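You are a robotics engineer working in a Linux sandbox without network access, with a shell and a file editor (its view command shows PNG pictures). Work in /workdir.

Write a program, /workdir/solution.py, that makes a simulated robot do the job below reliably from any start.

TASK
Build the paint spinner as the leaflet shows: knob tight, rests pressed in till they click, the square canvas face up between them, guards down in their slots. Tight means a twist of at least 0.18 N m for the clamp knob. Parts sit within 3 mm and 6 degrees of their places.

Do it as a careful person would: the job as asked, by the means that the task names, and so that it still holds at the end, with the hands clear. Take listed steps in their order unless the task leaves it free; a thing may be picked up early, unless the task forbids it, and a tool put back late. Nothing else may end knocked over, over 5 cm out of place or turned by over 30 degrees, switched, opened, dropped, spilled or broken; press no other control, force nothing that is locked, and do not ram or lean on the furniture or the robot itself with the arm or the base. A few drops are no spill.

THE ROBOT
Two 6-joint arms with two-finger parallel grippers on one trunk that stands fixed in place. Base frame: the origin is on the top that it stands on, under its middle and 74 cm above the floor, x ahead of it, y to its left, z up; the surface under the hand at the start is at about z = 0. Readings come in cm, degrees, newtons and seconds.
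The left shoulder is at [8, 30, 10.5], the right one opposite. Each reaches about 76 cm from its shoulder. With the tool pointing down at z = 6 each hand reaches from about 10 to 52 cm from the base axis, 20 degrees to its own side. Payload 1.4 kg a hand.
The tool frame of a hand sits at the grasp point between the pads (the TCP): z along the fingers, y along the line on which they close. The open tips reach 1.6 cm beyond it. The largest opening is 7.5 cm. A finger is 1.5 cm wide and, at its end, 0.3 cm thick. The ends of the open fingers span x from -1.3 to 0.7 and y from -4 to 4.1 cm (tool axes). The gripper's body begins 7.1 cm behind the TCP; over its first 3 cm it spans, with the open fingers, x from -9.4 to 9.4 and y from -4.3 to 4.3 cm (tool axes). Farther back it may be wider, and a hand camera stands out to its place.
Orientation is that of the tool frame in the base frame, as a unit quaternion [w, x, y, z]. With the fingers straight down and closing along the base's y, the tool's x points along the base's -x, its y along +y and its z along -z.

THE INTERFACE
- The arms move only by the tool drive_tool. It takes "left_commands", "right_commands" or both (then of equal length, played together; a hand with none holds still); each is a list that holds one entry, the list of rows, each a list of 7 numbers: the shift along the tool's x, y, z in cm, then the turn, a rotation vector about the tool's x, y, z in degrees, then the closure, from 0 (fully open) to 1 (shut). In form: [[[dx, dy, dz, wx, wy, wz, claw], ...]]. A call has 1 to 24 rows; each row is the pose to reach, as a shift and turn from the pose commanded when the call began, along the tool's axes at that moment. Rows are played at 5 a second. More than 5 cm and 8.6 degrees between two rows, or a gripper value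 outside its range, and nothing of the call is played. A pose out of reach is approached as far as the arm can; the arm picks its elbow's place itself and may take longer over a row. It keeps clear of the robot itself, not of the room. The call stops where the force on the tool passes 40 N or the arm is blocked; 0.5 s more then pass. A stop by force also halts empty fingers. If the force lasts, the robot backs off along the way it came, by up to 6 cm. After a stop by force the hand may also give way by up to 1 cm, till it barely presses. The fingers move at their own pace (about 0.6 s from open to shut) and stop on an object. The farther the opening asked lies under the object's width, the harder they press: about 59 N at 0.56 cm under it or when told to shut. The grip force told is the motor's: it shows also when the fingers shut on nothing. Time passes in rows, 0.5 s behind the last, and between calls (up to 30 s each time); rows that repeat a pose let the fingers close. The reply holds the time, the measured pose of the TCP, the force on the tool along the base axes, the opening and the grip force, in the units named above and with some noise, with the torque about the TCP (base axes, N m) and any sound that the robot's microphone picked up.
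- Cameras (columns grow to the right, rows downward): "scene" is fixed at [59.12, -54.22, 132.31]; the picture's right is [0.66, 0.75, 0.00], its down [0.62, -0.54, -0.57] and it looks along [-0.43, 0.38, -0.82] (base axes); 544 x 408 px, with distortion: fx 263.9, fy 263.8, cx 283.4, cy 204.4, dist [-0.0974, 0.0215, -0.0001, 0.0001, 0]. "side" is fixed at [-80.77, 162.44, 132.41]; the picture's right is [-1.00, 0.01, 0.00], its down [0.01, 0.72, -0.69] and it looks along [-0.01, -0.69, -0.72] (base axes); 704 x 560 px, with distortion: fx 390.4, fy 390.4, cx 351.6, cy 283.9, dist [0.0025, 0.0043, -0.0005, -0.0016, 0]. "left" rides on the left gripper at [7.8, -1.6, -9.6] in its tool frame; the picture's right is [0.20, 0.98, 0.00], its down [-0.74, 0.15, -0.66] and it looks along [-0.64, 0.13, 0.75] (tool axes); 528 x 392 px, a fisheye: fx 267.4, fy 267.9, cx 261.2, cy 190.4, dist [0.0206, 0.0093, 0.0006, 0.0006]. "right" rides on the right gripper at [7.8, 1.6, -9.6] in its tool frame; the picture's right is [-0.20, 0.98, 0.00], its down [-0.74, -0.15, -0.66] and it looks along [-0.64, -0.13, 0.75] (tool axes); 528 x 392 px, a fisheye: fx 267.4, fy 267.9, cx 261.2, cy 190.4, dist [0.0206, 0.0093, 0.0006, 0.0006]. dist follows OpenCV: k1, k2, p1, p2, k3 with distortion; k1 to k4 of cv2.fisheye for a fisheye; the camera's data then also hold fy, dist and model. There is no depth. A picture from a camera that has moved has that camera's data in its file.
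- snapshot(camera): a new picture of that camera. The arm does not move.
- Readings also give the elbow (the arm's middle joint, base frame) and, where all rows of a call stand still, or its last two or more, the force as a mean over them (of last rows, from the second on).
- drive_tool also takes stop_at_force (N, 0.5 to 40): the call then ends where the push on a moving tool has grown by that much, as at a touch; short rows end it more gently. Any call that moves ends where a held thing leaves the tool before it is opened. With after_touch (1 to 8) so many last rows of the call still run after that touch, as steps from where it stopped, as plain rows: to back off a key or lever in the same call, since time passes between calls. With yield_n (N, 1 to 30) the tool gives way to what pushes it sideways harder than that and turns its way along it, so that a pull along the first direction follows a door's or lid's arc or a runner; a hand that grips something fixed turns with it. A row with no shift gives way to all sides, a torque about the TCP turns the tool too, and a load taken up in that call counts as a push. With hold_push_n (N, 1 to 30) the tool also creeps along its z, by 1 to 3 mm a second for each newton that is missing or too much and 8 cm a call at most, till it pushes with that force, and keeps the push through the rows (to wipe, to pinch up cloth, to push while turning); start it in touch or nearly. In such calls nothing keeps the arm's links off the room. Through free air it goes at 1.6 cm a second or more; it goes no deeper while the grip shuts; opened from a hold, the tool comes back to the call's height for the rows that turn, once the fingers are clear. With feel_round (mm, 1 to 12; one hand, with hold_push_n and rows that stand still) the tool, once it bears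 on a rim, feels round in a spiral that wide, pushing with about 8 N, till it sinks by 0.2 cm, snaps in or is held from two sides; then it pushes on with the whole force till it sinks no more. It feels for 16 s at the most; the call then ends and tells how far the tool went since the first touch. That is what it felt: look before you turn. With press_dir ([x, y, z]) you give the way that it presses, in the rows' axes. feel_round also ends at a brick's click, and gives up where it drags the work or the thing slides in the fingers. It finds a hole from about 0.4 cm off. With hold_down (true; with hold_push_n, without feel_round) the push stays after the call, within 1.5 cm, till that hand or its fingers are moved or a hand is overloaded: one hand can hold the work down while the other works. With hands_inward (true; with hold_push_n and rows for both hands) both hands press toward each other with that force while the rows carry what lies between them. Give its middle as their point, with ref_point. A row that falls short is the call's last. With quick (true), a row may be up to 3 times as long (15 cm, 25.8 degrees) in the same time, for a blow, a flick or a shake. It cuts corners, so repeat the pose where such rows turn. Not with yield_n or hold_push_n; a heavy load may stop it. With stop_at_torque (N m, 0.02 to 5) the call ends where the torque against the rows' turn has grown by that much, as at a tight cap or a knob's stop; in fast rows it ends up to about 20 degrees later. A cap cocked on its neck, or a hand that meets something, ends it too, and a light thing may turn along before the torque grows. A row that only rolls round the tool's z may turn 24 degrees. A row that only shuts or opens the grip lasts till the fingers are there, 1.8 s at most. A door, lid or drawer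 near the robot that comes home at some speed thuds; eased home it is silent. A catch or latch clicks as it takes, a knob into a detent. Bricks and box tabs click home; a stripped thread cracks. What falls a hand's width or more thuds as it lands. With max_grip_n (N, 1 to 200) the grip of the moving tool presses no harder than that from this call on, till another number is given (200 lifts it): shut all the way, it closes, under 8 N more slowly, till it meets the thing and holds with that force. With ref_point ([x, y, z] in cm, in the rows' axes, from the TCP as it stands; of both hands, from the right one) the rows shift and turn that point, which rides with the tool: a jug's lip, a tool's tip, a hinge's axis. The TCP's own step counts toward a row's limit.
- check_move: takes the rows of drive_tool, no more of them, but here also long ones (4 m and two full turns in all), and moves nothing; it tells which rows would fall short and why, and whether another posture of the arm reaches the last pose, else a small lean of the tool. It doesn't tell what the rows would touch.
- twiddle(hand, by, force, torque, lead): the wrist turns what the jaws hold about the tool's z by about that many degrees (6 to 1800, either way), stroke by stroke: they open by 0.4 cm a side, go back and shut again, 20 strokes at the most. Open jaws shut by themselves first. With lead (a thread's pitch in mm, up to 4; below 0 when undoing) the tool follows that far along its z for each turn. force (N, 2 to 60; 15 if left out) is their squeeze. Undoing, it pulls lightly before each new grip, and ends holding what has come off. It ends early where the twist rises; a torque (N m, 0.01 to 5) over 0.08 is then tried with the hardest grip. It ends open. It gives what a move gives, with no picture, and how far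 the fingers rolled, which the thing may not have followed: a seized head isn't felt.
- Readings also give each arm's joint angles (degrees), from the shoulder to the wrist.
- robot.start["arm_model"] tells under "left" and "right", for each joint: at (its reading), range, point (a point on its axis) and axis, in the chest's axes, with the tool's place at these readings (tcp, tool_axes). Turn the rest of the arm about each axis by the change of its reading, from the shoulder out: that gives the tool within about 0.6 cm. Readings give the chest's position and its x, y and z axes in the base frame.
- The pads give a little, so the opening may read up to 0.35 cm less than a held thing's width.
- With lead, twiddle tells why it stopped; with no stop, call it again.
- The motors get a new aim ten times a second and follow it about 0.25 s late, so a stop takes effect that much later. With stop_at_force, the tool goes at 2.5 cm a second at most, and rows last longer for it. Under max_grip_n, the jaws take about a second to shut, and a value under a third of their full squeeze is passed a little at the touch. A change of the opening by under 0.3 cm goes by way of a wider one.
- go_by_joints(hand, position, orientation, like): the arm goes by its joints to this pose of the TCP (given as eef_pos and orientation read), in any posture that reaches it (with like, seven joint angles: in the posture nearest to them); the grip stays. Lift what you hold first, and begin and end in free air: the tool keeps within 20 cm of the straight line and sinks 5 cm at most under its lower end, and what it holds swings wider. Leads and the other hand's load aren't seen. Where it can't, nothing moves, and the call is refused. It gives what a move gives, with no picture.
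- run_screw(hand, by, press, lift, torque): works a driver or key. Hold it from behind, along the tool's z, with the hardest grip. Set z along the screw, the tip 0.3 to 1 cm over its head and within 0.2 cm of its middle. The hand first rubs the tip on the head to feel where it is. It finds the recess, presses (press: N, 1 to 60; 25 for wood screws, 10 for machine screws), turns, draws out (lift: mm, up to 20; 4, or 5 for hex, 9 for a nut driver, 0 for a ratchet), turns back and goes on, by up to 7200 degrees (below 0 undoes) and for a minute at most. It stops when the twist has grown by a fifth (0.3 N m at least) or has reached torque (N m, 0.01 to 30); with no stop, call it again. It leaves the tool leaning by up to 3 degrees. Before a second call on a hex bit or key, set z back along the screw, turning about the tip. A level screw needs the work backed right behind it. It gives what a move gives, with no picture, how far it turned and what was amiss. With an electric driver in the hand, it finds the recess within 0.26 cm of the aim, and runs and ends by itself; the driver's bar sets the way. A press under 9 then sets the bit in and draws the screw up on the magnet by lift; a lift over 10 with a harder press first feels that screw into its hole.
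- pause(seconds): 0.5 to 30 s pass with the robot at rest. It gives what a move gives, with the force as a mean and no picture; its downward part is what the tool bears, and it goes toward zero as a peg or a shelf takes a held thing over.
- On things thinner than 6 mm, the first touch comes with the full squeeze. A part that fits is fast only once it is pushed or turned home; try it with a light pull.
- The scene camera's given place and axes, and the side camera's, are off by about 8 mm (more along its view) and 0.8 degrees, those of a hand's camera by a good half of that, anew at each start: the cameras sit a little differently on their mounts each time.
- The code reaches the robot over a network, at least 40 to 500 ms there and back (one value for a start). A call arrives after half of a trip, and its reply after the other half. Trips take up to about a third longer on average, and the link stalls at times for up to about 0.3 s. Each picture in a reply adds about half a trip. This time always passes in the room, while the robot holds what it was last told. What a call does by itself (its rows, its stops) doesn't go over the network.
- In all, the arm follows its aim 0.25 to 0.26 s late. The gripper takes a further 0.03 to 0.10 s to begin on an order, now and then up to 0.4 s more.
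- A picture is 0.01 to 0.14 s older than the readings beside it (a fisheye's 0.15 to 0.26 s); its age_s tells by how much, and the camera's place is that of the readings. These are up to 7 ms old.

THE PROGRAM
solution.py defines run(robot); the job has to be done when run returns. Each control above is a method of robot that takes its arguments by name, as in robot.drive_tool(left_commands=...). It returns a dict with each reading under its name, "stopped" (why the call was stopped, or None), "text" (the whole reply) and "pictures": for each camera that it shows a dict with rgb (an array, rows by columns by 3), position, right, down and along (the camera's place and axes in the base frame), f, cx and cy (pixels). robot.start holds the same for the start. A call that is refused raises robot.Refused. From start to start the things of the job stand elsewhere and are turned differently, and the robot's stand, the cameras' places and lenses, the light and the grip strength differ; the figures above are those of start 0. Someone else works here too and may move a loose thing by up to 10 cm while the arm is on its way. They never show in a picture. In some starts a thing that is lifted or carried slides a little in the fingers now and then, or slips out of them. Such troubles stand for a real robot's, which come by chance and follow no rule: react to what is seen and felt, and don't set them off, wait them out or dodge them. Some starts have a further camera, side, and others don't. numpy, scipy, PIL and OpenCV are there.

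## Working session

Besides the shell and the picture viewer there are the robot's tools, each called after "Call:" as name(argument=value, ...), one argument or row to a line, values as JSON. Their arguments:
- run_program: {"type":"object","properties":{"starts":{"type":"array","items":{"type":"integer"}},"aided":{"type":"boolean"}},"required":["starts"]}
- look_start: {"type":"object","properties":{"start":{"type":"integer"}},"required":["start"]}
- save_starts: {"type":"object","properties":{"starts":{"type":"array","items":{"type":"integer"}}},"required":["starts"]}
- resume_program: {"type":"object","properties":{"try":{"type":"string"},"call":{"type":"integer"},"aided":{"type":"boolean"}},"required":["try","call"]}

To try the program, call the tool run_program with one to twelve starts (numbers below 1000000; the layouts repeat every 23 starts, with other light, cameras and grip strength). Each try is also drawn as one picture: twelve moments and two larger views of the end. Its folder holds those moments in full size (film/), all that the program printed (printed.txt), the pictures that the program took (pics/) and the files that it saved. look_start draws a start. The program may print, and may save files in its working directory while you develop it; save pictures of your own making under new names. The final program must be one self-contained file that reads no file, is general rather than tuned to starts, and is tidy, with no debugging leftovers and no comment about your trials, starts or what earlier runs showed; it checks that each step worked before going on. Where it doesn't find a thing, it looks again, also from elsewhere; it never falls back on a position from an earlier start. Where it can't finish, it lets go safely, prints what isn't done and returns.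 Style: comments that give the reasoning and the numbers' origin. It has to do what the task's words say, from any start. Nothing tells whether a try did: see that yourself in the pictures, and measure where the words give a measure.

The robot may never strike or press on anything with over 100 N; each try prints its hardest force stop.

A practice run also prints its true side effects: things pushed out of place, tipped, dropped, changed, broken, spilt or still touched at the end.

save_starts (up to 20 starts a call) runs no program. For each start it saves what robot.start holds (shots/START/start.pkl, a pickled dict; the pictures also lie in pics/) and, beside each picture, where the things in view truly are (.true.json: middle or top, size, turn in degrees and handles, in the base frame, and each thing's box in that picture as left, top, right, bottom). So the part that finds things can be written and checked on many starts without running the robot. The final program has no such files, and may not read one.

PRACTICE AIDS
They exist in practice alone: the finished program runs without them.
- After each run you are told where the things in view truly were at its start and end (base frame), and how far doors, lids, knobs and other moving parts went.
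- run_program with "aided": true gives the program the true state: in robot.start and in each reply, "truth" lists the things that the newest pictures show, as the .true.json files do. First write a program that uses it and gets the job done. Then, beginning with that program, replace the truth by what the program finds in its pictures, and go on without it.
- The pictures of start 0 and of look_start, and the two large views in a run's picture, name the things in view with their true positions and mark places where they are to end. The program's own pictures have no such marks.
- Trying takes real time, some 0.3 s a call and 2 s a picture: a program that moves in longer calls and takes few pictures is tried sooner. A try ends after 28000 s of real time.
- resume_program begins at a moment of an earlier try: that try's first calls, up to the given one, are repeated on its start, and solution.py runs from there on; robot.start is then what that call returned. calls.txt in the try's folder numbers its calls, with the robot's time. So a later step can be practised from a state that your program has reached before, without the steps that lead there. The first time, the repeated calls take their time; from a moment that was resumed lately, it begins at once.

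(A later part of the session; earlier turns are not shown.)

```bash
cd /workdir && cat dev/x/e10.py && cat dev/src/70_build.py
```

```text
FEEL=False
def run(robot):
    global FEEL
    b,h=restore(('017_start7',354)); arm=h.arm; b.sightings={a:[] for a in b.arms}
    axis=shift(arm.tool()[:3,3]*0+place(arm.tool()@inverse(side_grasps(KNOB)[0][15]),np.zeros(3))); T=arm.tool()
    for a in range(10,44,10):
        arm.follow([arm.joints_for(axis@turn(2,-a)@inverse(axis)@T)],2); note('more',a,sense(arm),tell(KNOB,BLACK_ARM,HUB))
        if abs(arm.reply[arm.hand+'_wrist_torque'][2])>.42: break
    arm.follow([arm.q],1); h.mouth=0*UP; b.let_go(h); arm.other.straight(arm.other.tool()@shift(-5*UP),1)
    h.thing.is_built_in=True; b.put(h.thing,b.base@shift([-.1,0,7.65]))
    V=[b.look_anchored(a) for a in b.arms]
    for th in b.built(BLACK_ARM,ORANGE_ARM):
        t=REC.truth[TN[th.kind.name]][-1]; b.put(th,upright(th.pose[:3,3],t['yaw'])); b.refit(th,V,[arm])
    ins=Hands.insert
    def insert(s,h):
        arm=h.arm; d=h.seat.depth; k=h.seat.carrier.kind
        s.aim(h); s.bring(h,d+.5); s.aim(h); s.bring(h,d+.3)
        def say(w): note(w,rel(s,h.pose),sense(arm),tell(k))
        s.slide(h,.3); say('A'); s.slide(h,0); say('B'); arm.look(); arm.other.look()
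        J=np.linalg.pinv(arm.jacobian(arm.q,place(h.in_tool,h.mouth))[:2,3:5]); a=np.arange(1,19)*np.pi/3
        P=np.c_[np.cos(a),np.sin(a)]*np.interp(a,[0,15,a[-1]],[.05,.22,0])[:,None]
        arm.follow(arm.aim+P@J.T@np.eye(2,6,3),2); say('wiggled')
        s.slide(h,-.7); say('C'); s.slide(h,0); say('D'); arm.look(); arm.other.look()
    Hands.insert=insert
    for i,(th,x) in enumerate(itertools.product(b.built(BLACK_ARM,ORANGE_ARM),(-HOLE_AT,HOLE_AT))):
        b.install(b.plan_hold(b.find(REST),Seat(b,th,shift([x+.13*(i==3),.13*(i==2),KNOB_Z+.35])@symmetries(REST),.55)),lambda h:0)
    Hands.insert=ins
    for r in b.built(REST): b.press_in(r)
    checkpoint('pressed',b)
    FEEL=False; c=b.find(CANVAS)
    note('best canvas',rel(b,b.plan_hold(c,Seat(b,None,shift(CANVAS_Z*UP)@symmetries(HUB),1.2)).goal))
    h=b.plan_hold(c,Seat(b,th,shift(CANVAS_Z*UP)@symmetries(CANVAS),1.2))
    if h: b.install(h)
    for yaw in (0,-90,90,180):
        s=Seat(b,None,turn(2,yaw)@shift([SLOT_AT,0,TRAY_Z])@turn(2,90)@symmetries(GUARD),POST_TOP-TRAY_Z)
        H=[h for h in [b.plan_hold(g,s) for g in b.loose(GUARD)] if h]; note('guards',yaw,[round(h.cost,1) for h in H])
        if H: b.install(min(H,key=lambda h:h.cost))

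# ---------------------------------------------------------------- building

# Heights of the parts' undersides in the finished spinner, and the stud's pitch, from pictures.
HUB_Z, ARM_Z, KNOB_Z, CANVAS_Z = 2.85, 6.45, 7.65, 9.25
PITCH = 0.125


class Builder(Hands):
    """The leaflet's steps."""

    def install(self, hold, finish=None):
        note('==', hold.thing.name, hold.arm.hand, hold.cost, hold.taking[:3, 2], hold.taking[:3, 3], hold.opening, rel(self, hold.goal))
        self.take(hold)
        self.carry(hold)
        self.insert(hold)
        (finish or self.lower)(hold)
        self.let_go(hold)
        hold.thing.is_built_in = True
        self.put(hold.thing, hold.seat.frame @ hold.spot)
        views = [self.look_anchored(arm) for arm in (hold.arm, hold.arm.other)]
        for thing in {hold.thing, *self.built(BLACK_ARM, ORANGE_ARM)}:
            self.refit(thing, views, [hold.arm])
        checkpoint('done ' + hold.kind.name, self)

    def plan_pinch(self, point):
        """A hand and its pose, nearly level, with one finger under the arm's end and one over the rest's pin."""
        yaw, dip, roll = grid(range(0, 360, 8), (0, 3, 6, 9), (-90, 90)).T
        tools = shift([*point[:2], ARM_Z + 2.05]) @ turn(2, yaw) @ hand_down(0, 90 - dip) @ turn(2, roll) @ shift([0.45, 0, -0.5])
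        series = tools[:, None] @ shift(np.outer([0, -1.5, -3.5], UP))
        costs = np.array([self.strain(arm, series, 5.8) + (dip / 5) ** 2 for arm in self.arms])
        i, j = np.unravel_index(costs.argmin(), costs.shape)
        return costs[i, j], self.arms[i], tools[j]

    def press_in(self, rest):
        """Pushed from above, the hub would only tip on its bearings. So rest and arm are pinched together."""
        cost, arm, tool = self.plan_pinch(rest.middle)
        note('pinch', cost, arm.hand, tool[:3, 2], rel(self, rest.pose))
        if cost > 99:
            return
        self.go(arm, arm.joints_for(tool @ shift(-3.5 * UP)), 5.8, 3, [arm.joints_for(tool)])
        arm.accept_position()
        self.look_anchored(arm)
        arm.straight(tool, 0.7, 2)
        arm.look()
        for force in (10, 20, 30, 45, 200):
            arm.grip(0, force)
            note('pinched', force, sense(arm), tell(REST, ORANGE_ARM))
            if "click" in arm.reply["text"]:
                break
        arm.grip(5.8)
        arm.straight(tool @ shift(-3.5 * UP), 0.8, 2)
        views = [self.look_anchored(arm), self.look_anchored(arm.other)]
        for thing in self.built(BLACK_ARM, ORANGE_ARM, REST):
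            self.refit(thing, views, [arm])

    def knob_stroke(self, arm, knob, holdings):
        """The longest clockwise turn of the knob that the arm can make with any of these grips, as tool poses."""
        tools = knob @ turn(2, np.arange(355, -180, -5))[None] @ holdings[:, None]
        q = arm.joints_for(tools)
        is_free = room_in_joints(q) > 3
        is_free[is_free] = arm.clearance(q[is_free], 4.4, NO_LOAD, ("hub", "black", "orange", "knob", "other arm")) > 0.7
        strokes = [(i, first, min(first + 34, run.stop)) for i, row in enumerate(is_free)
                   for (run,) in ndimage.find_objects(ndimage.label(row)[0]) for first in range(run.start, run.stop)]
        i, first, last = max(strokes, key=lambda s: s[2] - s[1] - np.ptp(q[s[0], s[1]:s[2], :5], axis=0).sum() / 40
                             - np.abs(q[s[0], s[1]:s[2], 5]).max() / 40)
        return tools[i, first:last]

    def block_cross(self, arm, sweep):
        """The hub spins freely, so the free hand's shut fingers go down between two arms of the cross.
        It leans far out, to stay clear of the other arm in all the postures of `sweep`."""
        draw, count = self.rng.uniform, 4000
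        around = draw(-180, 180, count)
        tips = place(self.base @ turn(2, around), [7, 0, ARM_Z - 0.1])
        inward = heading(self.base[:3, 3] - tips)
        tools = shift(tips) @ hand_down(draw(-180, 180, count), draw(30, 75, count), inward + draw(-50, 50, count)) @ shift(-1.5 * UP)
        series = np.stack([tools, tools @ shift(-2 * UP), tools @ shift(-5 * UP)], 1)
        q = arm.joints_for(series)
        good = np.flatnonzero(room_in_joints(q).min(1) > 3)[:400]
        gaps = arm.clearance(q[good], 0.1, ignore=["other arm"]).min(1)
        good, gaps = good[gaps > 0.6], gaps[gaps > 0.6]
        if not len(good):
            raise Trouble("the free hand cannot reach the cross")
        own, own_radii = arm.balls(q[good][:, ::2], 0.1)
        apart = np.min([arm.other.gap_to(own, own_radii, posture) for posture in sweep], (0, 2))
        best = (np.minimum(gaps, 1.5) + np.minimum(apart, 3) - np.abs(q[good, 0] - arm.q).max(1) / 300).argmax()
        note('block', len(good), gaps[best], apart[best], q[good[best], 0])
        arm.travel(q[good[best], 2], 0.1)
        arm.straight(tools[good[best]], 1.2, 2)

    def tighten(self, hold):
        arm, knob = hold.arm, upright(hold.pose[:3, 3])
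        axis = shift(knob[:3, 3])
        first = axis @ turn(2, -np.arange(0, 170, 5)) @ inverse(axis) @ arm.tool(arm.aim)
        first = first[np.minimum.accumulate(room_in_joints(arm.joints_for(first))) > 1.5]
        stroke = self.knob_stroke(arm, knob, side_grasps(KNOB)[0][12:21])
        note('stroke', len(first), len(stroke), stroke[0][:3, 2], arm.joints_for(stroke[[0, -1]]))
        self.block_cross(arm.other, arm.joints_for(np.vstack([first[::3], stroke[::3], stroke[-1:]])))
        arm.load, turned = NO_LOAD, 0
        for count in range(40):
            sunk = min(PITCH * turned / 360, 0.8)
            tools = shift(-sunk * UP) @ (stroke if count else first)
            if count:
                back = arm.joints_for(tools[::-1])
                back = np.vstack([arm.joints_for(shift(0.8 * UP) @ arm.tool(arm.aim)), back[np.abs(back[:, 5] - arm.aim[5]).argmin() + 1:]])
                rows = np.vstack([back[0], back[0], back[0], back[2::3], back[-1], back[-1], back[-1]])
                arm.follow(rows, 0, np.r_[0, 0, np.full(len(rows) - 3, 4.4), 0], quick=True, max_grip_n=30)
            press = shift(-0.8 * UP)
            rows = arm.joints_for(press @ tools)
            is_tight = arm.follow(np.vstack([rows[1::3], rows[-1]]), 0, stop_at_torque=0.15, quick=True)
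            turned += 5 * (len(tools) - 1)
            note(' turned', turned, arm.tool()[2, 3], sense(arm), tell(KNOB, BLACK_ARM, HUB))
            checkpoint('stroke', self, hold, stroke)
            if is_tight or count > 16:
                break
```

Call:
resume_program(
  try="017_start7",
  call=354,
  aided=true,
)

```text
start 7: the program ran to its end; ended at 1318 s after 246 calls; force stops 0; side effects: spin canvas is still touched; picture: runs/019_start7/film.png
truly, at the start (base frame, cm): spinner base middle [39.6, -20.1, 3.8], turned -87.0 degrees; ball bearing middle [20.0, -15.6, 0.4], turned 5.0 degrees; brass spacer middle [28.2, -41.2, 1.9], turned -172.0 degrees; spinner hub middle [12.5, -42.0, 3.1], turned 99.0 degrees; black spinner arm middle [22.2, 7.3, 0.6], turned 62.0 degrees; orange spinner arm middle [10.9, -12.7, 0.6], turned -118.0 degrees; square canvas middle [45.4, -48.7, 4.2], turned -103.0 degrees; splash guard middle [44.3, 14.6, 7.5], turned 1.0 degrees; splash guard middle [44.4, 10.6, 7.5], turned 1.0 degrees; splash guard middle [44.5, 6.6, 7.5], turned 1.0 degrees; splash guard middle [44.5, 2.6, 7.5], turned 1.0 degrees; clamp knob middle [33.6, -53.8, 2.2], turned 79.0 degrees; canvas rest middle [22.7, -45.8, 2.2], turned 79.0 degrees; canvas rest middle [21.6, -51.5, 2.2], turned 79.0 degrees; canvas rest middle [27.3, -52.6, 2.2], turned 79.0 degrees; short divider middle [41.5, 28.8, 0.5], turned -90.0 degrees
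truly, at the end (base frame, cm): spinner base middle [39.6, -20.1, 3.8], turned -87.0 degrees; ball bearing middle [39.5, -20.1, 2.9], turned -21.0 degrees; spinner hub middle [39.5, -20.1, 6.0], turned 99.0 degrees; black spinner arm middle [39.5, -20.2, 7.1], turned -55.0 degrees; orange spinner arm middle [39.5, -20.2, 7.1], turned -146.0 degrees; square canvas middle [37.9, -21.8, 9.4], turned -63.0 degrees; splash guard middle [44.3, 14.6, 7.5], turned 1.0 degrees; splash guard middle [44.4, 10.6, 7.5], turned 1.0 degrees; splash guard middle [44.5, 6.6, 7.5], turned 1.0 degrees; splash guard middle [44.5, 2.6, 7.5], turned 1.0 degrees; canvas rest middle [50.4, -20.8, 2.9], turned 91.0 degrees; canvas rest middle [33.9, -16.0, 2.7], turned 77.0 degrees; canvas rest middle [31.6, -30.2, 2.7], turned 12.0 degrees; guard stand middle [44.4, 8.6, 2.0], turned -89.0 degrees; spinner parts board middle [29.0, -46.7, 0.6], turned -100.0 degrees; canvas block middle [45.3, -48.7, 2.4], turned 77.0 degrees
<run_path>.Lost: the guard is no longer where it was
```

```bash
cd /workdir && cat dev/src/10_geom.py dev/src/20_arm.py
```

```text
"""Builds the paint spinner: bearing, spacer, bearing, hub, black arm, orange arm,
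knob, four rests, canvas, four guards.

Lengths are in cm, angles in degrees and forces in newtons, in the robot's base frame.
"""
import functools
import itertools

import cv2
import numpy as np
from scipy import ndimage
from scipy.optimize import least_squares
from scipy.spatial.distance import cdist
from scipy.spatial.transform import Rotation

UP = np.array([0.0, 0.0, 1.0])


class Trouble(Exception):
    """A step did not work; the text says what was seen or felt."""


class Lost(Trouble):
    """A part is not where it was: it has been moved, or has slipped from the fingers."""


class OutOfReach(Trouble):
    """The robot would not go all the way to a pose."""


# ---------------------------------------------------------------- geometry
# A pose is a 4 x 4 matrix. All helpers take stacks of them as well.

def turn(axis, angle):
    """The pose that turns about coordinate axis 0, 1 or 2."""
    a = np.radians(angle)
    pose = np.zeros(np.shape(a) + (4, 4)) + np.eye(4)
    i, j = (axis + 1) % 3, (axis + 2) % 3
    pose[..., i, i] = pose[..., j, j] = np.cos(a)
    pose[..., j, i] = np.sin(a)
    pose[..., i, j] = -np.sin(a)
    return pose


def shift(vector):
    pose = np.zeros(np.shape(vector)[:-1] + (4, 4)) + np.eye(4)
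    pose[..., :3, 3] = vector
    return pose


def twist(six):
    """The pose made of a shift and a rotation vector."""
    pose = shift(six[:3])
    pose[:3, :3] = cv2.Rodrigues(np.radians(six[3:]))[0]
    return pose


def untwist(pose):
    return np.r_[pose[:3, 3], Rotation.from_matrix(pose[:3, :3]).as_rotvec(degrees=True)]


def inverse(pose):
    return np.linalg.inv(pose)


def place(pose, points):
    """Points given in the frame of a pose, in the frame around it."""
    if np.ndim(points) == 1:
        return pose[..., :3, :3] @ np.asarray(points, float) + pose[..., :3, 3]
    return points @ np.swapaxes(pose[..., :3, :3], -1, -2) + pose[..., None, :3, 3]


def norm(vectors):
    return np.linalg.norm(vectors, axis=-1)


def unit(vectors):
    return vectors / (norm(vectors)[..., None] + 1e-12)


def wrap(angle, period=360):
    return (angle + period / 2) % period - period / 2


def heading(vector):
    return np.degrees(np.arctan2(vector[..., 1], vector[..., 0]))


def tilt(pose):
    """How far the z axis of a pose is from straight up."""
    return np.degrees(np.arccos(np.clip(pose[..., 2, 2], -1, 1)))


def upright(point, yaw=0.0):
    return shift(point) @ turn(2, yaw)


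def flattened(pose):
    """The upright pose on the bench under a pose."""
    return upright(pose[:3, 3] * [1, 1, 0], heading(pose[:3, 0]))


def between(a, b, share):
    return a @ twist(share * untwist(inverse(a) @ b))


def grid(*axes):
    """All combinations of the values given, one in each row."""
    return np.stack(np.meshgrid(*axes, indexing="ij"), -1).reshape(-1, len(axes)).astype(float)


def hand_down(yaw, lean=0.0, toward=0.0):
    """The tool pointing down, its camera facing `yaw`, then leant to point `toward`."""
    return turn(2, toward) @ turn(1, -lean) @ turn(2, yaw - toward) @ turn(1, 180)


def solve(residuals, start, rounds=6):
    """Gauss-Newton steps; returns the solution and its information matrix."""
    x = np.array(start, float)
    for _ in range(rounds):
        r = residuals(x)
        jac = np.array([residuals(x + 1e-4 * e) - r for e in np.eye(len(x))]).T / 1e-4
        step = np.linalg.lstsq(jac, -r, rcond=None)[0]
        x += step
        if np.abs(step).max() < 2e-3:
            break
    return x, jac.T @ jac


class Solid:
    """A box or an upright cylinder about the origin of a pose, to be kept clear of."""

    def __init__(self, pose, half, is_round=False):
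        self.pose, self.half, self.is_round = pose, np.array(half, float), is_round
        self.inward = inverse(pose)

    @classmethod
    def spanning(cls, low, high, frame=np.eye(4)):
        low, high = np.array(low, float), np.array(high, float)
        return cls(frame @ shift((low + high) / 2), np.abs(high - low) / 2)

    def distance(self, points):
        p = place(self.inward, points)
        if self.is_round:
            d = np.stack([np.hypot(p[..., 0], p[..., 1]), np.abs(p[..., 2])], -1) - self.half[1:]
        else:
            d = np.abs(p) - self.half
        return norm(np.maximum(d, 0)) + np.minimum(d.max(-1), 0)

    def hides(self, eye, points):
        a = place(self.inward, eye)
        d = place(self.inward, points) - a + 1e-9
        near, far = (-self.half - a) / d, (self.half - a) / d
        enter, leave = np.minimum(near, far).max(-1), np.maximum(near, far).min(-1)
        return (enter < leave) & (enter < 1) & (leave > 0)


# -------------------------------------------------------------- kinematics
# The links are those of robot.start["arm_model"], with its idle third joint left out
# and the left arm's mirrored joints counted in the sense of the right arm's.

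SIDE = {"left": 1, "right": -1}
LINKS = np.array([[6, 0, 10.5], [2, 0, 0], [0, 0, 26.404], [24.5, 0, 6], [0, 0, -7.4], [0, 0, 0]])
SHOULDER_Y = 30.0
TCP = np.array([4.4, 0, 16.63])
Q_MIN = np.array([-148, -88, 2, -88, -88, -118.0])
Q_MAX = np.array([148, 118, 175, 88, 88, 118.0])


def chain(hand, q, link_errors=0.0):
    """The frames of the six joints and, last, that of the tool."""
    links = LINKS + link_errors
    turns = (turn(2, q[..., 0]), turn(1, q[..., 1]), turn(1, q[..., 2] - 90), turn(1, q[..., 3] - 90),
             turn(0, -q[..., 4]), turn(1, 180) @ turn(2, q[..., 5]))
    frames = [shift([0, SHOULDER_Y * SIDE[hand], 0])]
    for link, joint in zip(links, turns):
        frames.append(frames[-1] @ shift(link) @ joint)
    return frames[1:] + [frames[-1] @ shift(TCP)]


def joints_of(hand, pose):
    """The elbow-up joint angles that read as this tool pose; NaN out of reach."""
    wrist = place(pose, -TCP) - LINKS[0] - [0, SHOULDER_Y * SIDE[hand], 0]
    swing = heading(wrist)
    local = turn(2, -swing) @ pose
    sideways = np.degrees(np.arcsin(np.clip(-local[..., 1, 2], -1, 1)))
    pitch = np.arctan2(-local[..., 0, 2], -local[..., 2, 2])
    rolled = turn(1, 180) @ turn(0, sideways) @ turn(1, -np.degrees(pitch)) @ local
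    out = norm(wrist[..., :2]) - LINKS[1, 0] - LINKS[4, 2] * np.sin(pitch)
    high = wrist[..., 2] - LINKS[4, 2] * np.cos(pitch)
    upper, fore = norm(LINKS[2]), norm(LINKS[3])
    c = (out ** 2 + high ** 2 - upper ** 2 - fore ** 2) / (2 * upper * fore)
    bend = np.arccos(np.where(np.abs(c) <= 1, c, np.nan))
    shoulder = np.degrees(np.arctan2(out, high) - np.arctan2(fore * np.sin(bend), upper + fore * c))
    elbow = np.degrees(bend + np.arctan2(LINKS[3, 2], LINKS[3, 0]))
    return np.stack([swing, shoulder, elbow, np.degrees(pitch) + 180 - shoulder - elbow, sideways,
                     heading(rolled[..., :3, 0])], -1)


def sag(q):
    """How far gravity bends each joint beyond its reading: the moments of the links' weights (N m)
    times the joints' give (degrees to the N m), as fitted to hand-camera pictures."""
    upper, fore, wrist = np.radians(np.cumsum(q[..., 1:4], -1) - [0, 13.8, 0]).T
    moments = np.cumsum([1.6 * np.sin(wrist), 5.1 * np.sin(fore), 8.6 * np.sin(upper)], 0)[::-1].T
    return moments * [0.046, 0.04, 0.19] @ np.eye(3, 6, 1)


def room_in_joints(q):
    """Degrees left to the nearest joint stop; negative out of reach."""
    return np.nan_to_num(np.minimum(q - Q_MIN, Q_MAX - q).min(-1), nan=-99)


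@functools.lru_cache(maxsize=None)
def hand_balls(hand, opening):
    """The hand as balls (x, y, z, radius) in the tool frame: the two wedge-shaped fingers (their outline
    is FINGER_EDGES) at one or several openings, the gripper's body, the camera and the wrist."""
    balls = []
    for z in (1.42, 0.7, -0.2, -1.2, -2.4, -3.6, -4.9, -6.2):
        r = np.interp(z, [-7, -4.9, -1.2, 1.4], [1.3, 1.2, 0.4, 0.18])
        back = np.interp(z, [-7, 1.4], [-8.2, -0.75])
        for x in np.linspace(back + r, 0.58 - r, int((0.58 - back) / (0.7 + r)) + 1):
            balls += [(x, s * (width / 2 + r), z, r) for s, width in grid([-1, 1], np.unique(opening))]
    balls += [(x, y, -8.6, 1.6) for x, y in grid([-8, -5.6, -3.2, -0.8], [-2.8, 0, 2.8])]
    y = -1.6 * SIDE[hand]
    balls += [(7.9, y, -9.7, 2.3), (4.6, y / 2, -12.3, 1.5), (1.5, 0, -14, 1.5)]
    balls += [(-4.4, 0, -12, 3.4), (-4.4, 0, -16.6, 4.4)]
    return np.array(balls)


# ------------------------------------------------------------------ an arm

# What is wrong with an arm's readings, as one vector: six joint offsets, a shift of each
# link (the first moves the whole arm) and the shift and turn of the camera on its mount.
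# The spreads follow the task's figures: 2 to 6 degrees at the hand, 4 mm at the camera.
OFFSETS, LINK_ERRORS, MOUNT_ERROR = slice(0, 6), slice(6, 24), slice(24, 30)
ERROR_SPREAD = np.r_[0.4, 0.4, 0.6, 3, 2.5, 3, 0.9, 0.9, 0.25, [0.12] * 15, 0.45, 0.3, 0.45, [0.3] * 3]
# How far each joint trails its command by friction, in the direction that it last went.
FRICTION = np.array([0.1, 0.18, 0.15, 0.42, 0.45, 0.45])
FULL_OPEN = 7.5


def camera_mount(hand):
    """The hand camera in the tool frame, as the task gives it (right, down, along)."""
    s = SIDE[hand]
    pose = shift([7.82, -1.62 * s, -9.6])
    axes = [[0.2029 * s, -0.7388, -0.6427], [0.9792, 0.153 * s, 0.1332 * s], [0, -0.6564, 0.7544]]
    pose[:3, :3] = Rotation.from_matrix(axes).as_matrix()
    return pose


class Arm:
    """Moves one arm by true poses: its readings are corrected by `errors`."""

    def __init__(self, robot, hand, solids):
        self.robot, self.hand, self.solids = robot, hand, solids
        self.other, self.coarse, self.own_margin = None, [None], 2.3
        self.errors = np.zeros(len(ERROR_SPREAD))
        self.colour_cast = np.zeros(2)
        self.foot = LINKS[0] * [1, 0, 0] + [0, SHOULDER_Y * SIDE[hand], 0]
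        self.load = np.zeros((0, 4))
        self.opening = FULL_OPEN
        self.take_readings(robot.start)
        self.read_mount = inverse(chain(hand, self.q)[-1]) @ pose_of_picture(robot.start["pictures"][hand])
        self.command = self.aim = self.q
        self.last_way = np.zeros(6)
        self.droop = np.zeros(6)

    # Readings and model

    def take_readings(self, reply):
        self.reply = reply
        a, s = reply[self.hand + "_joint angles"], -SIDE[self.hand]
        rough = np.array([s * a[0], a[1], a[3], a[4], s * (a[5] - 90), s * a[6]])
        # The angles come rounded to 0.1 degree; the finer position makes up for that.
        tip = np.array(reply[self.hand + "_eef_pos"])
        self.q = solve(lambda q: np.r_[(q - rough) / 0.03, (chain(self.hand, q)[-1][:3, 3] - tip) / 0.01],
                       rough, 1)[0]
        self.width = reply[self.hand + "_grip_width"]
        self.force = np.array(reply.get(self.hand + "_mean force", reply[self.hand + "_wrist_force"]))

    def frames(self, q, errors=None):
        e = self.errors if errors is None else errors
        return chain(self.hand, q + e[OFFSETS] + sag(q), e[LINK_ERRORS].reshape(6, 3))

    def tool(self, q=None):
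        return self.frames(self.q if q is None else q)[-1]

    def mount(self, errors=None):
        return camera_mount(self.hand) @ twist((self.errors if errors is None else errors)[MOUNT_ERROR])

    def joints_for(self, pose):
        """The readings at which the tool truly has this pose."""
        back = shift(-self.errors[LINK_ERRORS][:3])
        wanted = joints_of(self.hand, back @ pose)
        q = wanted - self.errors[OFFSETS] - sag(wanted)
        return q + wanted - joints_of(self.hand, back @ self.tool(q))

    def jacobian(self, q, point=(0, 0, 0)):
        """How a point of the tool moves, in cm for a degree of each joint."""
        here = place(self.tool(q), np.array(point))
        return (place(self.tool(q + 0.01 * np.eye(6)), np.array(point)) - here).T / 0.01

    # Keeping clear

    def balls(self, q, opening=None, load=None):
        """Centres and radii of balls that cover upper arm and forearm (12), the fifth joint's motor,
        which stands out 10 cm in front of the wrist (2), then hand and load."""
        f = self.frames(q)
        held = np.vstack([hand_balls(self.hand, max(self.width, self.opening) if opening is None else opening),
                          self.load if load is None else load])
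        upper = np.outer(np.linspace(0.2, 1, 5), LINKS[2])
        fore = np.c_[np.linspace(0, 24.5, 7), np.zeros(7), np.full(7, 6.0)]
        motor = np.array([[4, 0, -3.5], [7.3, 0, -7.4]])
        centres = np.concatenate([place(f[1], upper), place(f[2], fore), place(f[3], motor), place(f[6], held[:, :3])], -2)
        return centres, np.r_[4, 3.6, 3.6, 4.2, 5.5, 5.2, 4.6, 3.6, 3.4, 3.4, 3.8, 4.6, 4, 4.4, held[:, 3]]

    def clearance(self, q, opening=None, load=None, ignore=()):
        """The least distance to the room, the parts, the other arm and the arm's own foot."""
        centres, radii = self.balls(np.nan_to_num(q), opening, load)
        f = self.frames(np.nan_to_num(q))
        # The robot refuses to come within 2 cm of its own foot, shoulder and upper arm. The boxes are
        # fitted to the answers of check_move, by which the large balls are 1 cm too large.
        own = [Solid(shift(self.foot), [1.65, 9.1, 4.3]), Solid(f[0] @ shift([-1.5, 0, -2.5]), [3.9, 2.2, 6.5]),
               Solid(f[1] @ shift(13 * UP), [2.4, 1.5, 15])]
        gaps = np.min([box.distance(centres[..., 11:, :]) for box in own], 0) - (radii - (radii > 1.4))[11:]
        gaps = gaps.min(-1) - self.own_margin
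        middle = centres[..., 12:, :].reshape(-1, 3).mean(0)
        extent = (norm(centres - middle) + radii)[centres[..., 2] - radii < 20].max(initial=0)
        for name, solid in self.solids.items():
            is_near = solid.half.max() > 15 or solid.distance(middle) < extent + 5
            if is_near and not name.startswith(tuple(ignore)):
                gaps = np.minimum(gaps, (solid.distance(centres) - radii).min(-1))
        if "other arm" not in ignore:
            gaps = np.minimum(gaps, self.other.gap_to(centres, radii))
        # With the wrist over the shoulder's axis, the robot may swing the whole arm round.
        wrist = place(turn(2, -q[..., 0]), f[5][..., None, :3, 3] - self.foot)
        return np.where((room_in_joints(q) > 0.7) & (wrist[..., 0, 0] > 10), gaps, -99)

    def gap_to(self, centres, radii, q=None):
        """The distance from this arm, taken as fewer and larger balls, to the other arm's balls."""
        q = self.q if q is None else q
        if self.coarse[0] is not q:
            own, sizes = self.balls(q)
            kept = []
            for i in np.argsort(-sizes):
                if np.all(norm(own[i] - own[kept]) + sizes[i] > np.maximum(sizes[kept], 1.0) + 0.5):
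                    kept.append(i)
            self.coarse = q, own[kept], np.maximum(sizes[kept], 1.0) + 0.5
        _, own, sizes = self.coarse
        gaps = cdist(centres.reshape(-1, 3), own) - sizes
        return (gaps.min(1).reshape(centres.shape[:-1]) - radii).min(-1)

    def hides(self, eye, points):
        """Whether this arm is in the way between the other hand's camera and each point."""
        centres, radii = self.balls(self.q, self.width, np.zeros((0, 4)))
        if norm(centres - eye).min() < 3:
            return np.zeros(len(points), bool)
        rays, offsets = unit(points - eye), centres - eye
        along = np.clip(rays @ offsets.T, 0, norm(points - eye)[:, None] - 0.3)
        return (norm(offsets - along[..., None] * rays[:, None]) < radii + 0.3).any(1)

    def find_way(self, goal, opening, margin):
        """Corners of a free way in joint space, from two trees grown toward each other, or None.
        Close to either end the way may be as near to things as that end is."""
        ends = np.array([self.aim, goal])
        end_tips = self.tool(ends)[:, :3, 3]
        end_gaps = np.array([self.clearance(np.clip(self.aim, Q_MIN + 1, Q_MAX - 1)) - 0.4,
                             self.clearance(goal, opening) - 0.15])

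        def free(a, b):
            q = np.clip(np.linspace(a, b, int(np.abs(b - a).max() / 2.5) + 3), Q_MIN + 1, Q_MAX - 1)
            away = norm(self.tool(q)[:, None, :3, 3] - end_tips)
            gaps = self.clearance(q)
            if opening is not None:
                gaps = np.where(away[:, 0] < away[:, 1], gaps, self.clearance(q, opening))
            return np.all(gaps >= np.minimum(margin, (end_gaps + 0.2 * away).min(1)))

        rng = np.random.default_rng(0)
        trees = [[[ends[0]]], [[ends[1]]]]
        if free(*ends):
            return list(ends)
        for attempt in range(250):
            via = ends[0] + rng.uniform(-0.1, 1.1) * (ends[1] - ends[0])
            via += rng.normal([0, -8, -4, -10, 0, 0], np.array([5, 8, 8, 12, 10, 15]) * (1 + attempt / 40))
            if attempt % 4 == 3:
                via = ends[attempt // 4 % 2] + rng.normal([0, -2, -3, -2, 0, 0], 4)
            via = np.clip(via, Q_MIN + 2, Q_MAX - 2)
            found = []
            for tree in trees:
                nearest = min(tree, key=lambda branch: norm(branch[-1] - via))
                for branch in [tree[0]] + [nearest] * (nearest is not tree[0]):
                    if free(branch[-1], via):
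                        tree.append(branch + [via])
                        found.append(branch)
                        break
            if len(found) == 2:
                return found[0] + [via] + found[1][::-1]
        return None

    # Moving

    def send(self, commands, openings=None, **options):
        """Plays joint commands as rows. Returns whether a stop that `options` ask for ended them."""
        openings = np.broadcast_to(self.opening if openings is None else openings, len(commands))
        path = np.vstack([self.command, np.clip(commands, Q_MIN + 0.1, Q_MAX - 0.1)])
        counts = np.ceil(self.rows_needed(path, 4.7, 8.2) / (3 if "quick" in options else 1) + 1e-9).astype(int)
        commands = np.vstack([np.linspace(a, b, count + 1)[1:] for a, b, count in zip(path, path[1:], counts)])
        openings = np.repeat(openings, counts)
        # Twenty rows of 8 degrees stay under the half turn that a rotation vector can hold.
        for first in range(0, len(commands), 20):
            part = commands[first:first + 20]
            poses = inverse(chain(self.hand, self.command)[-1]) @ chain(self.hand, part)[-1]
            claws = np.clip(1 - openings[first:first + 20] / FULL_OPEN, 0, 1)
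            rows = [[*untwist(pose).tolist(), float(claw)] for pose, claw in zip(poses, claws)]
            self.take_readings(self.robot.drive_tool(**{self.hand + "_commands": [rows]}, **options))
            self.command, self.opening = part[-1], float(openings[first + len(part) - 1])
            stopped = self.reply["stopped"]
            if stopped:
                self.forget_command()
                if "left the tool" in stopped:
                    raise Lost(stopped)
                if not any(name.startswith("stop_at") for name in options):
                    raise Trouble(stopped)
                return True
            if "out of reach" in self.reply["text"]:
                # The robot's command is now somewhere short of a row. After a stop it is the measured
                # pose again, and the joints' friction trips the lightest stop on a small step back.
                self.forget_command()
                if options.get("stop_at_force") != 0.5:
                    self.send(np.linspace(self.q, self.q + 2 * unit(path[0] - self.q), 4)[1:], stop_at_force=0.5)
                raise OutOfReach(f"the {self.hand} arm falls short of a pose")
        return False

    def rows_needed(self, path, step, angle):
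        """For each leg of a path, how many rows of `step` cm and `angle` degrees it is long."""
        poses = chain(self.hand, path)[-1]
        moves = inverse(poses[:-1]) @ poses[1:]
        angles = np.degrees(Rotation.from_matrix(moves[:, :3, :3]).magnitude())
        return np.maximum(norm(moves[:, :3, 3]) / step, angles / angle)

    def forget_command(self):
        """After a stop the robot takes the measured pose as the commanded one."""
        self.command = self.aim = self.q
        self.last_way = np.zeros(6)
        self.droop = np.zeros(6)

    def follow(self, path, rest=0, openings=None, **options):
        """Goes through joint angles, leading each joint by its friction so that it keeps up."""
        commands = []
        for q in path:
            self.last_way = np.clip(self.last_way + (q - self.aim) / 0.08, -1, 1)
            self.aim = q
            commands.append(q + self.droop + FRICTION * self.last_way)
        return self.send(np.array(commands + commands[-1:] * rest), openings, **options)

    def paced(self, path, step):
        """Rows along a finely sampled path, at most `step` cm or 7 degrees each, eased at both ends."""
        rows = np.maximum(self.rows_needed(path, step, min(6.8, 4 * step)), np.abs(np.diff(path, axis=0)).max(1) / 10)
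        done = np.r_[0, np.cumsum(rows + 1e-9)]
        pace = np.r_[0.35, 0.7, np.ones(max(0, int(np.ceil(done[-1] - 2)))), 0.65, 0.3]
        at = np.cumsum(pace) / pace.sum() * done[-1]
        return np.stack([np.interp(at, done, joint) for joint in path.T], -1)

    def travel(self, goal, opening=None, rest=0, way=None):
        """Goes to joint angles by a free way; slower with a load, so that it keeps its seat.
        The fingers go to their new opening where they have most room."""
        for margin in (2.5, 1.2, 0.4):
            way = way or self.find_way(goal, opening, margin)
        if not way:
            raise Trouble(f"no free way for the {self.hand} arm")
        rows = self.paced(np.vstack([np.linspace(a, b, 30) for a, b in zip(way, way[1:])]), 2.8 if len(self.load) else 4.0)
        if opening is not None:
            room = self.clearance(rows, tuple(np.linspace(self.width, opening, 5).round(1))).clip(max=2)
            room = ndimage.minimum_filter1d(room, 4, origin=-2)
            opening = np.where(np.arange(len(rows) + rest) < room.argmax(), self.opening, opening)
        self.follow(rows, rest, opening)

    def straight(self, pose, step=1.0, rest=0, opening=None, **options):
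        """Takes the tool to a pose along a line."""
        start = self.tool(self.aim)
        path = self.joints_for(np.array([between(start, pose, s) for s in np.linspace(0, 1, 13)]))
        if room_in_joints(path).min() < -3:
            raise Trouble(f"a straight move leaves the {self.hand} arm's reach")
        return self.follow(self.paced(path, step), rest, opening, **options)

    def settle(self, pose, point=(0, 0, 0), within=0.06, rounds=4):
        """Brings a point of the tool over where it would be at `pose`, going by the readings.
        The three big joints stick and jump on small steps, so the wrist does the last 4 mm."""
        point = np.array(point, float)
        for _ in range(rounds):
            miss = place(pose, point) - place(self.tool(), point)
            if norm(miss[:2]) < within and abs(miss[2]) < 0.3:
                break
            jac, step = self.jacobian(self.q, point), np.zeros(6)
            if norm(miss[:2]) > 0.4 or abs(miss[2]) > 0.3:
                step[:3] = np.linalg.solve(jac[:, :3], miss)
            else:
                use = jac[:2, 3:5]
                step[3:5] = np.linalg.solve(use.T @ use + 0.004 * np.eye(2), use.T @ miss[:2])
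                step[np.abs(step) * norm(jac[:2].T) < 0.03] = 0
            self.accept_position()
            self.follow(np.linspace(self.q, self.q + step, 4)[1:], 2)
        self.accept_position()

    def accept_position(self):
        """In free air, puts what the arm is off its aim down to droop, which later moves make up for."""
        self.droop = np.clip(self.droop + self.aim - self.q, -4, 4)
        self.aim = self.q

    def grip(self, opening, force=200):
        self.send(np.array([self.command] * 2), opening, max_grip_n=force)
        return self.width

    def look(self):
        """A picture from this hand. It is 0.2 s old, about the age of the last readings, so its
        joint angles are taken as the mean of those and the ones that come with it."""
        picture = self.robot.snapshot(camera=self.hand)["pictures"][self.hand]
        q = joints_of(self.hand, pose_of_picture(picture) @ inverse(self.read_mount))
        return self.view_of(picture, (q + self.q) / 2 if np.abs(q - self.q).max() < 0.5 else q)

    def view_of(self, picture, q):
        return View(picture, self, q)
```

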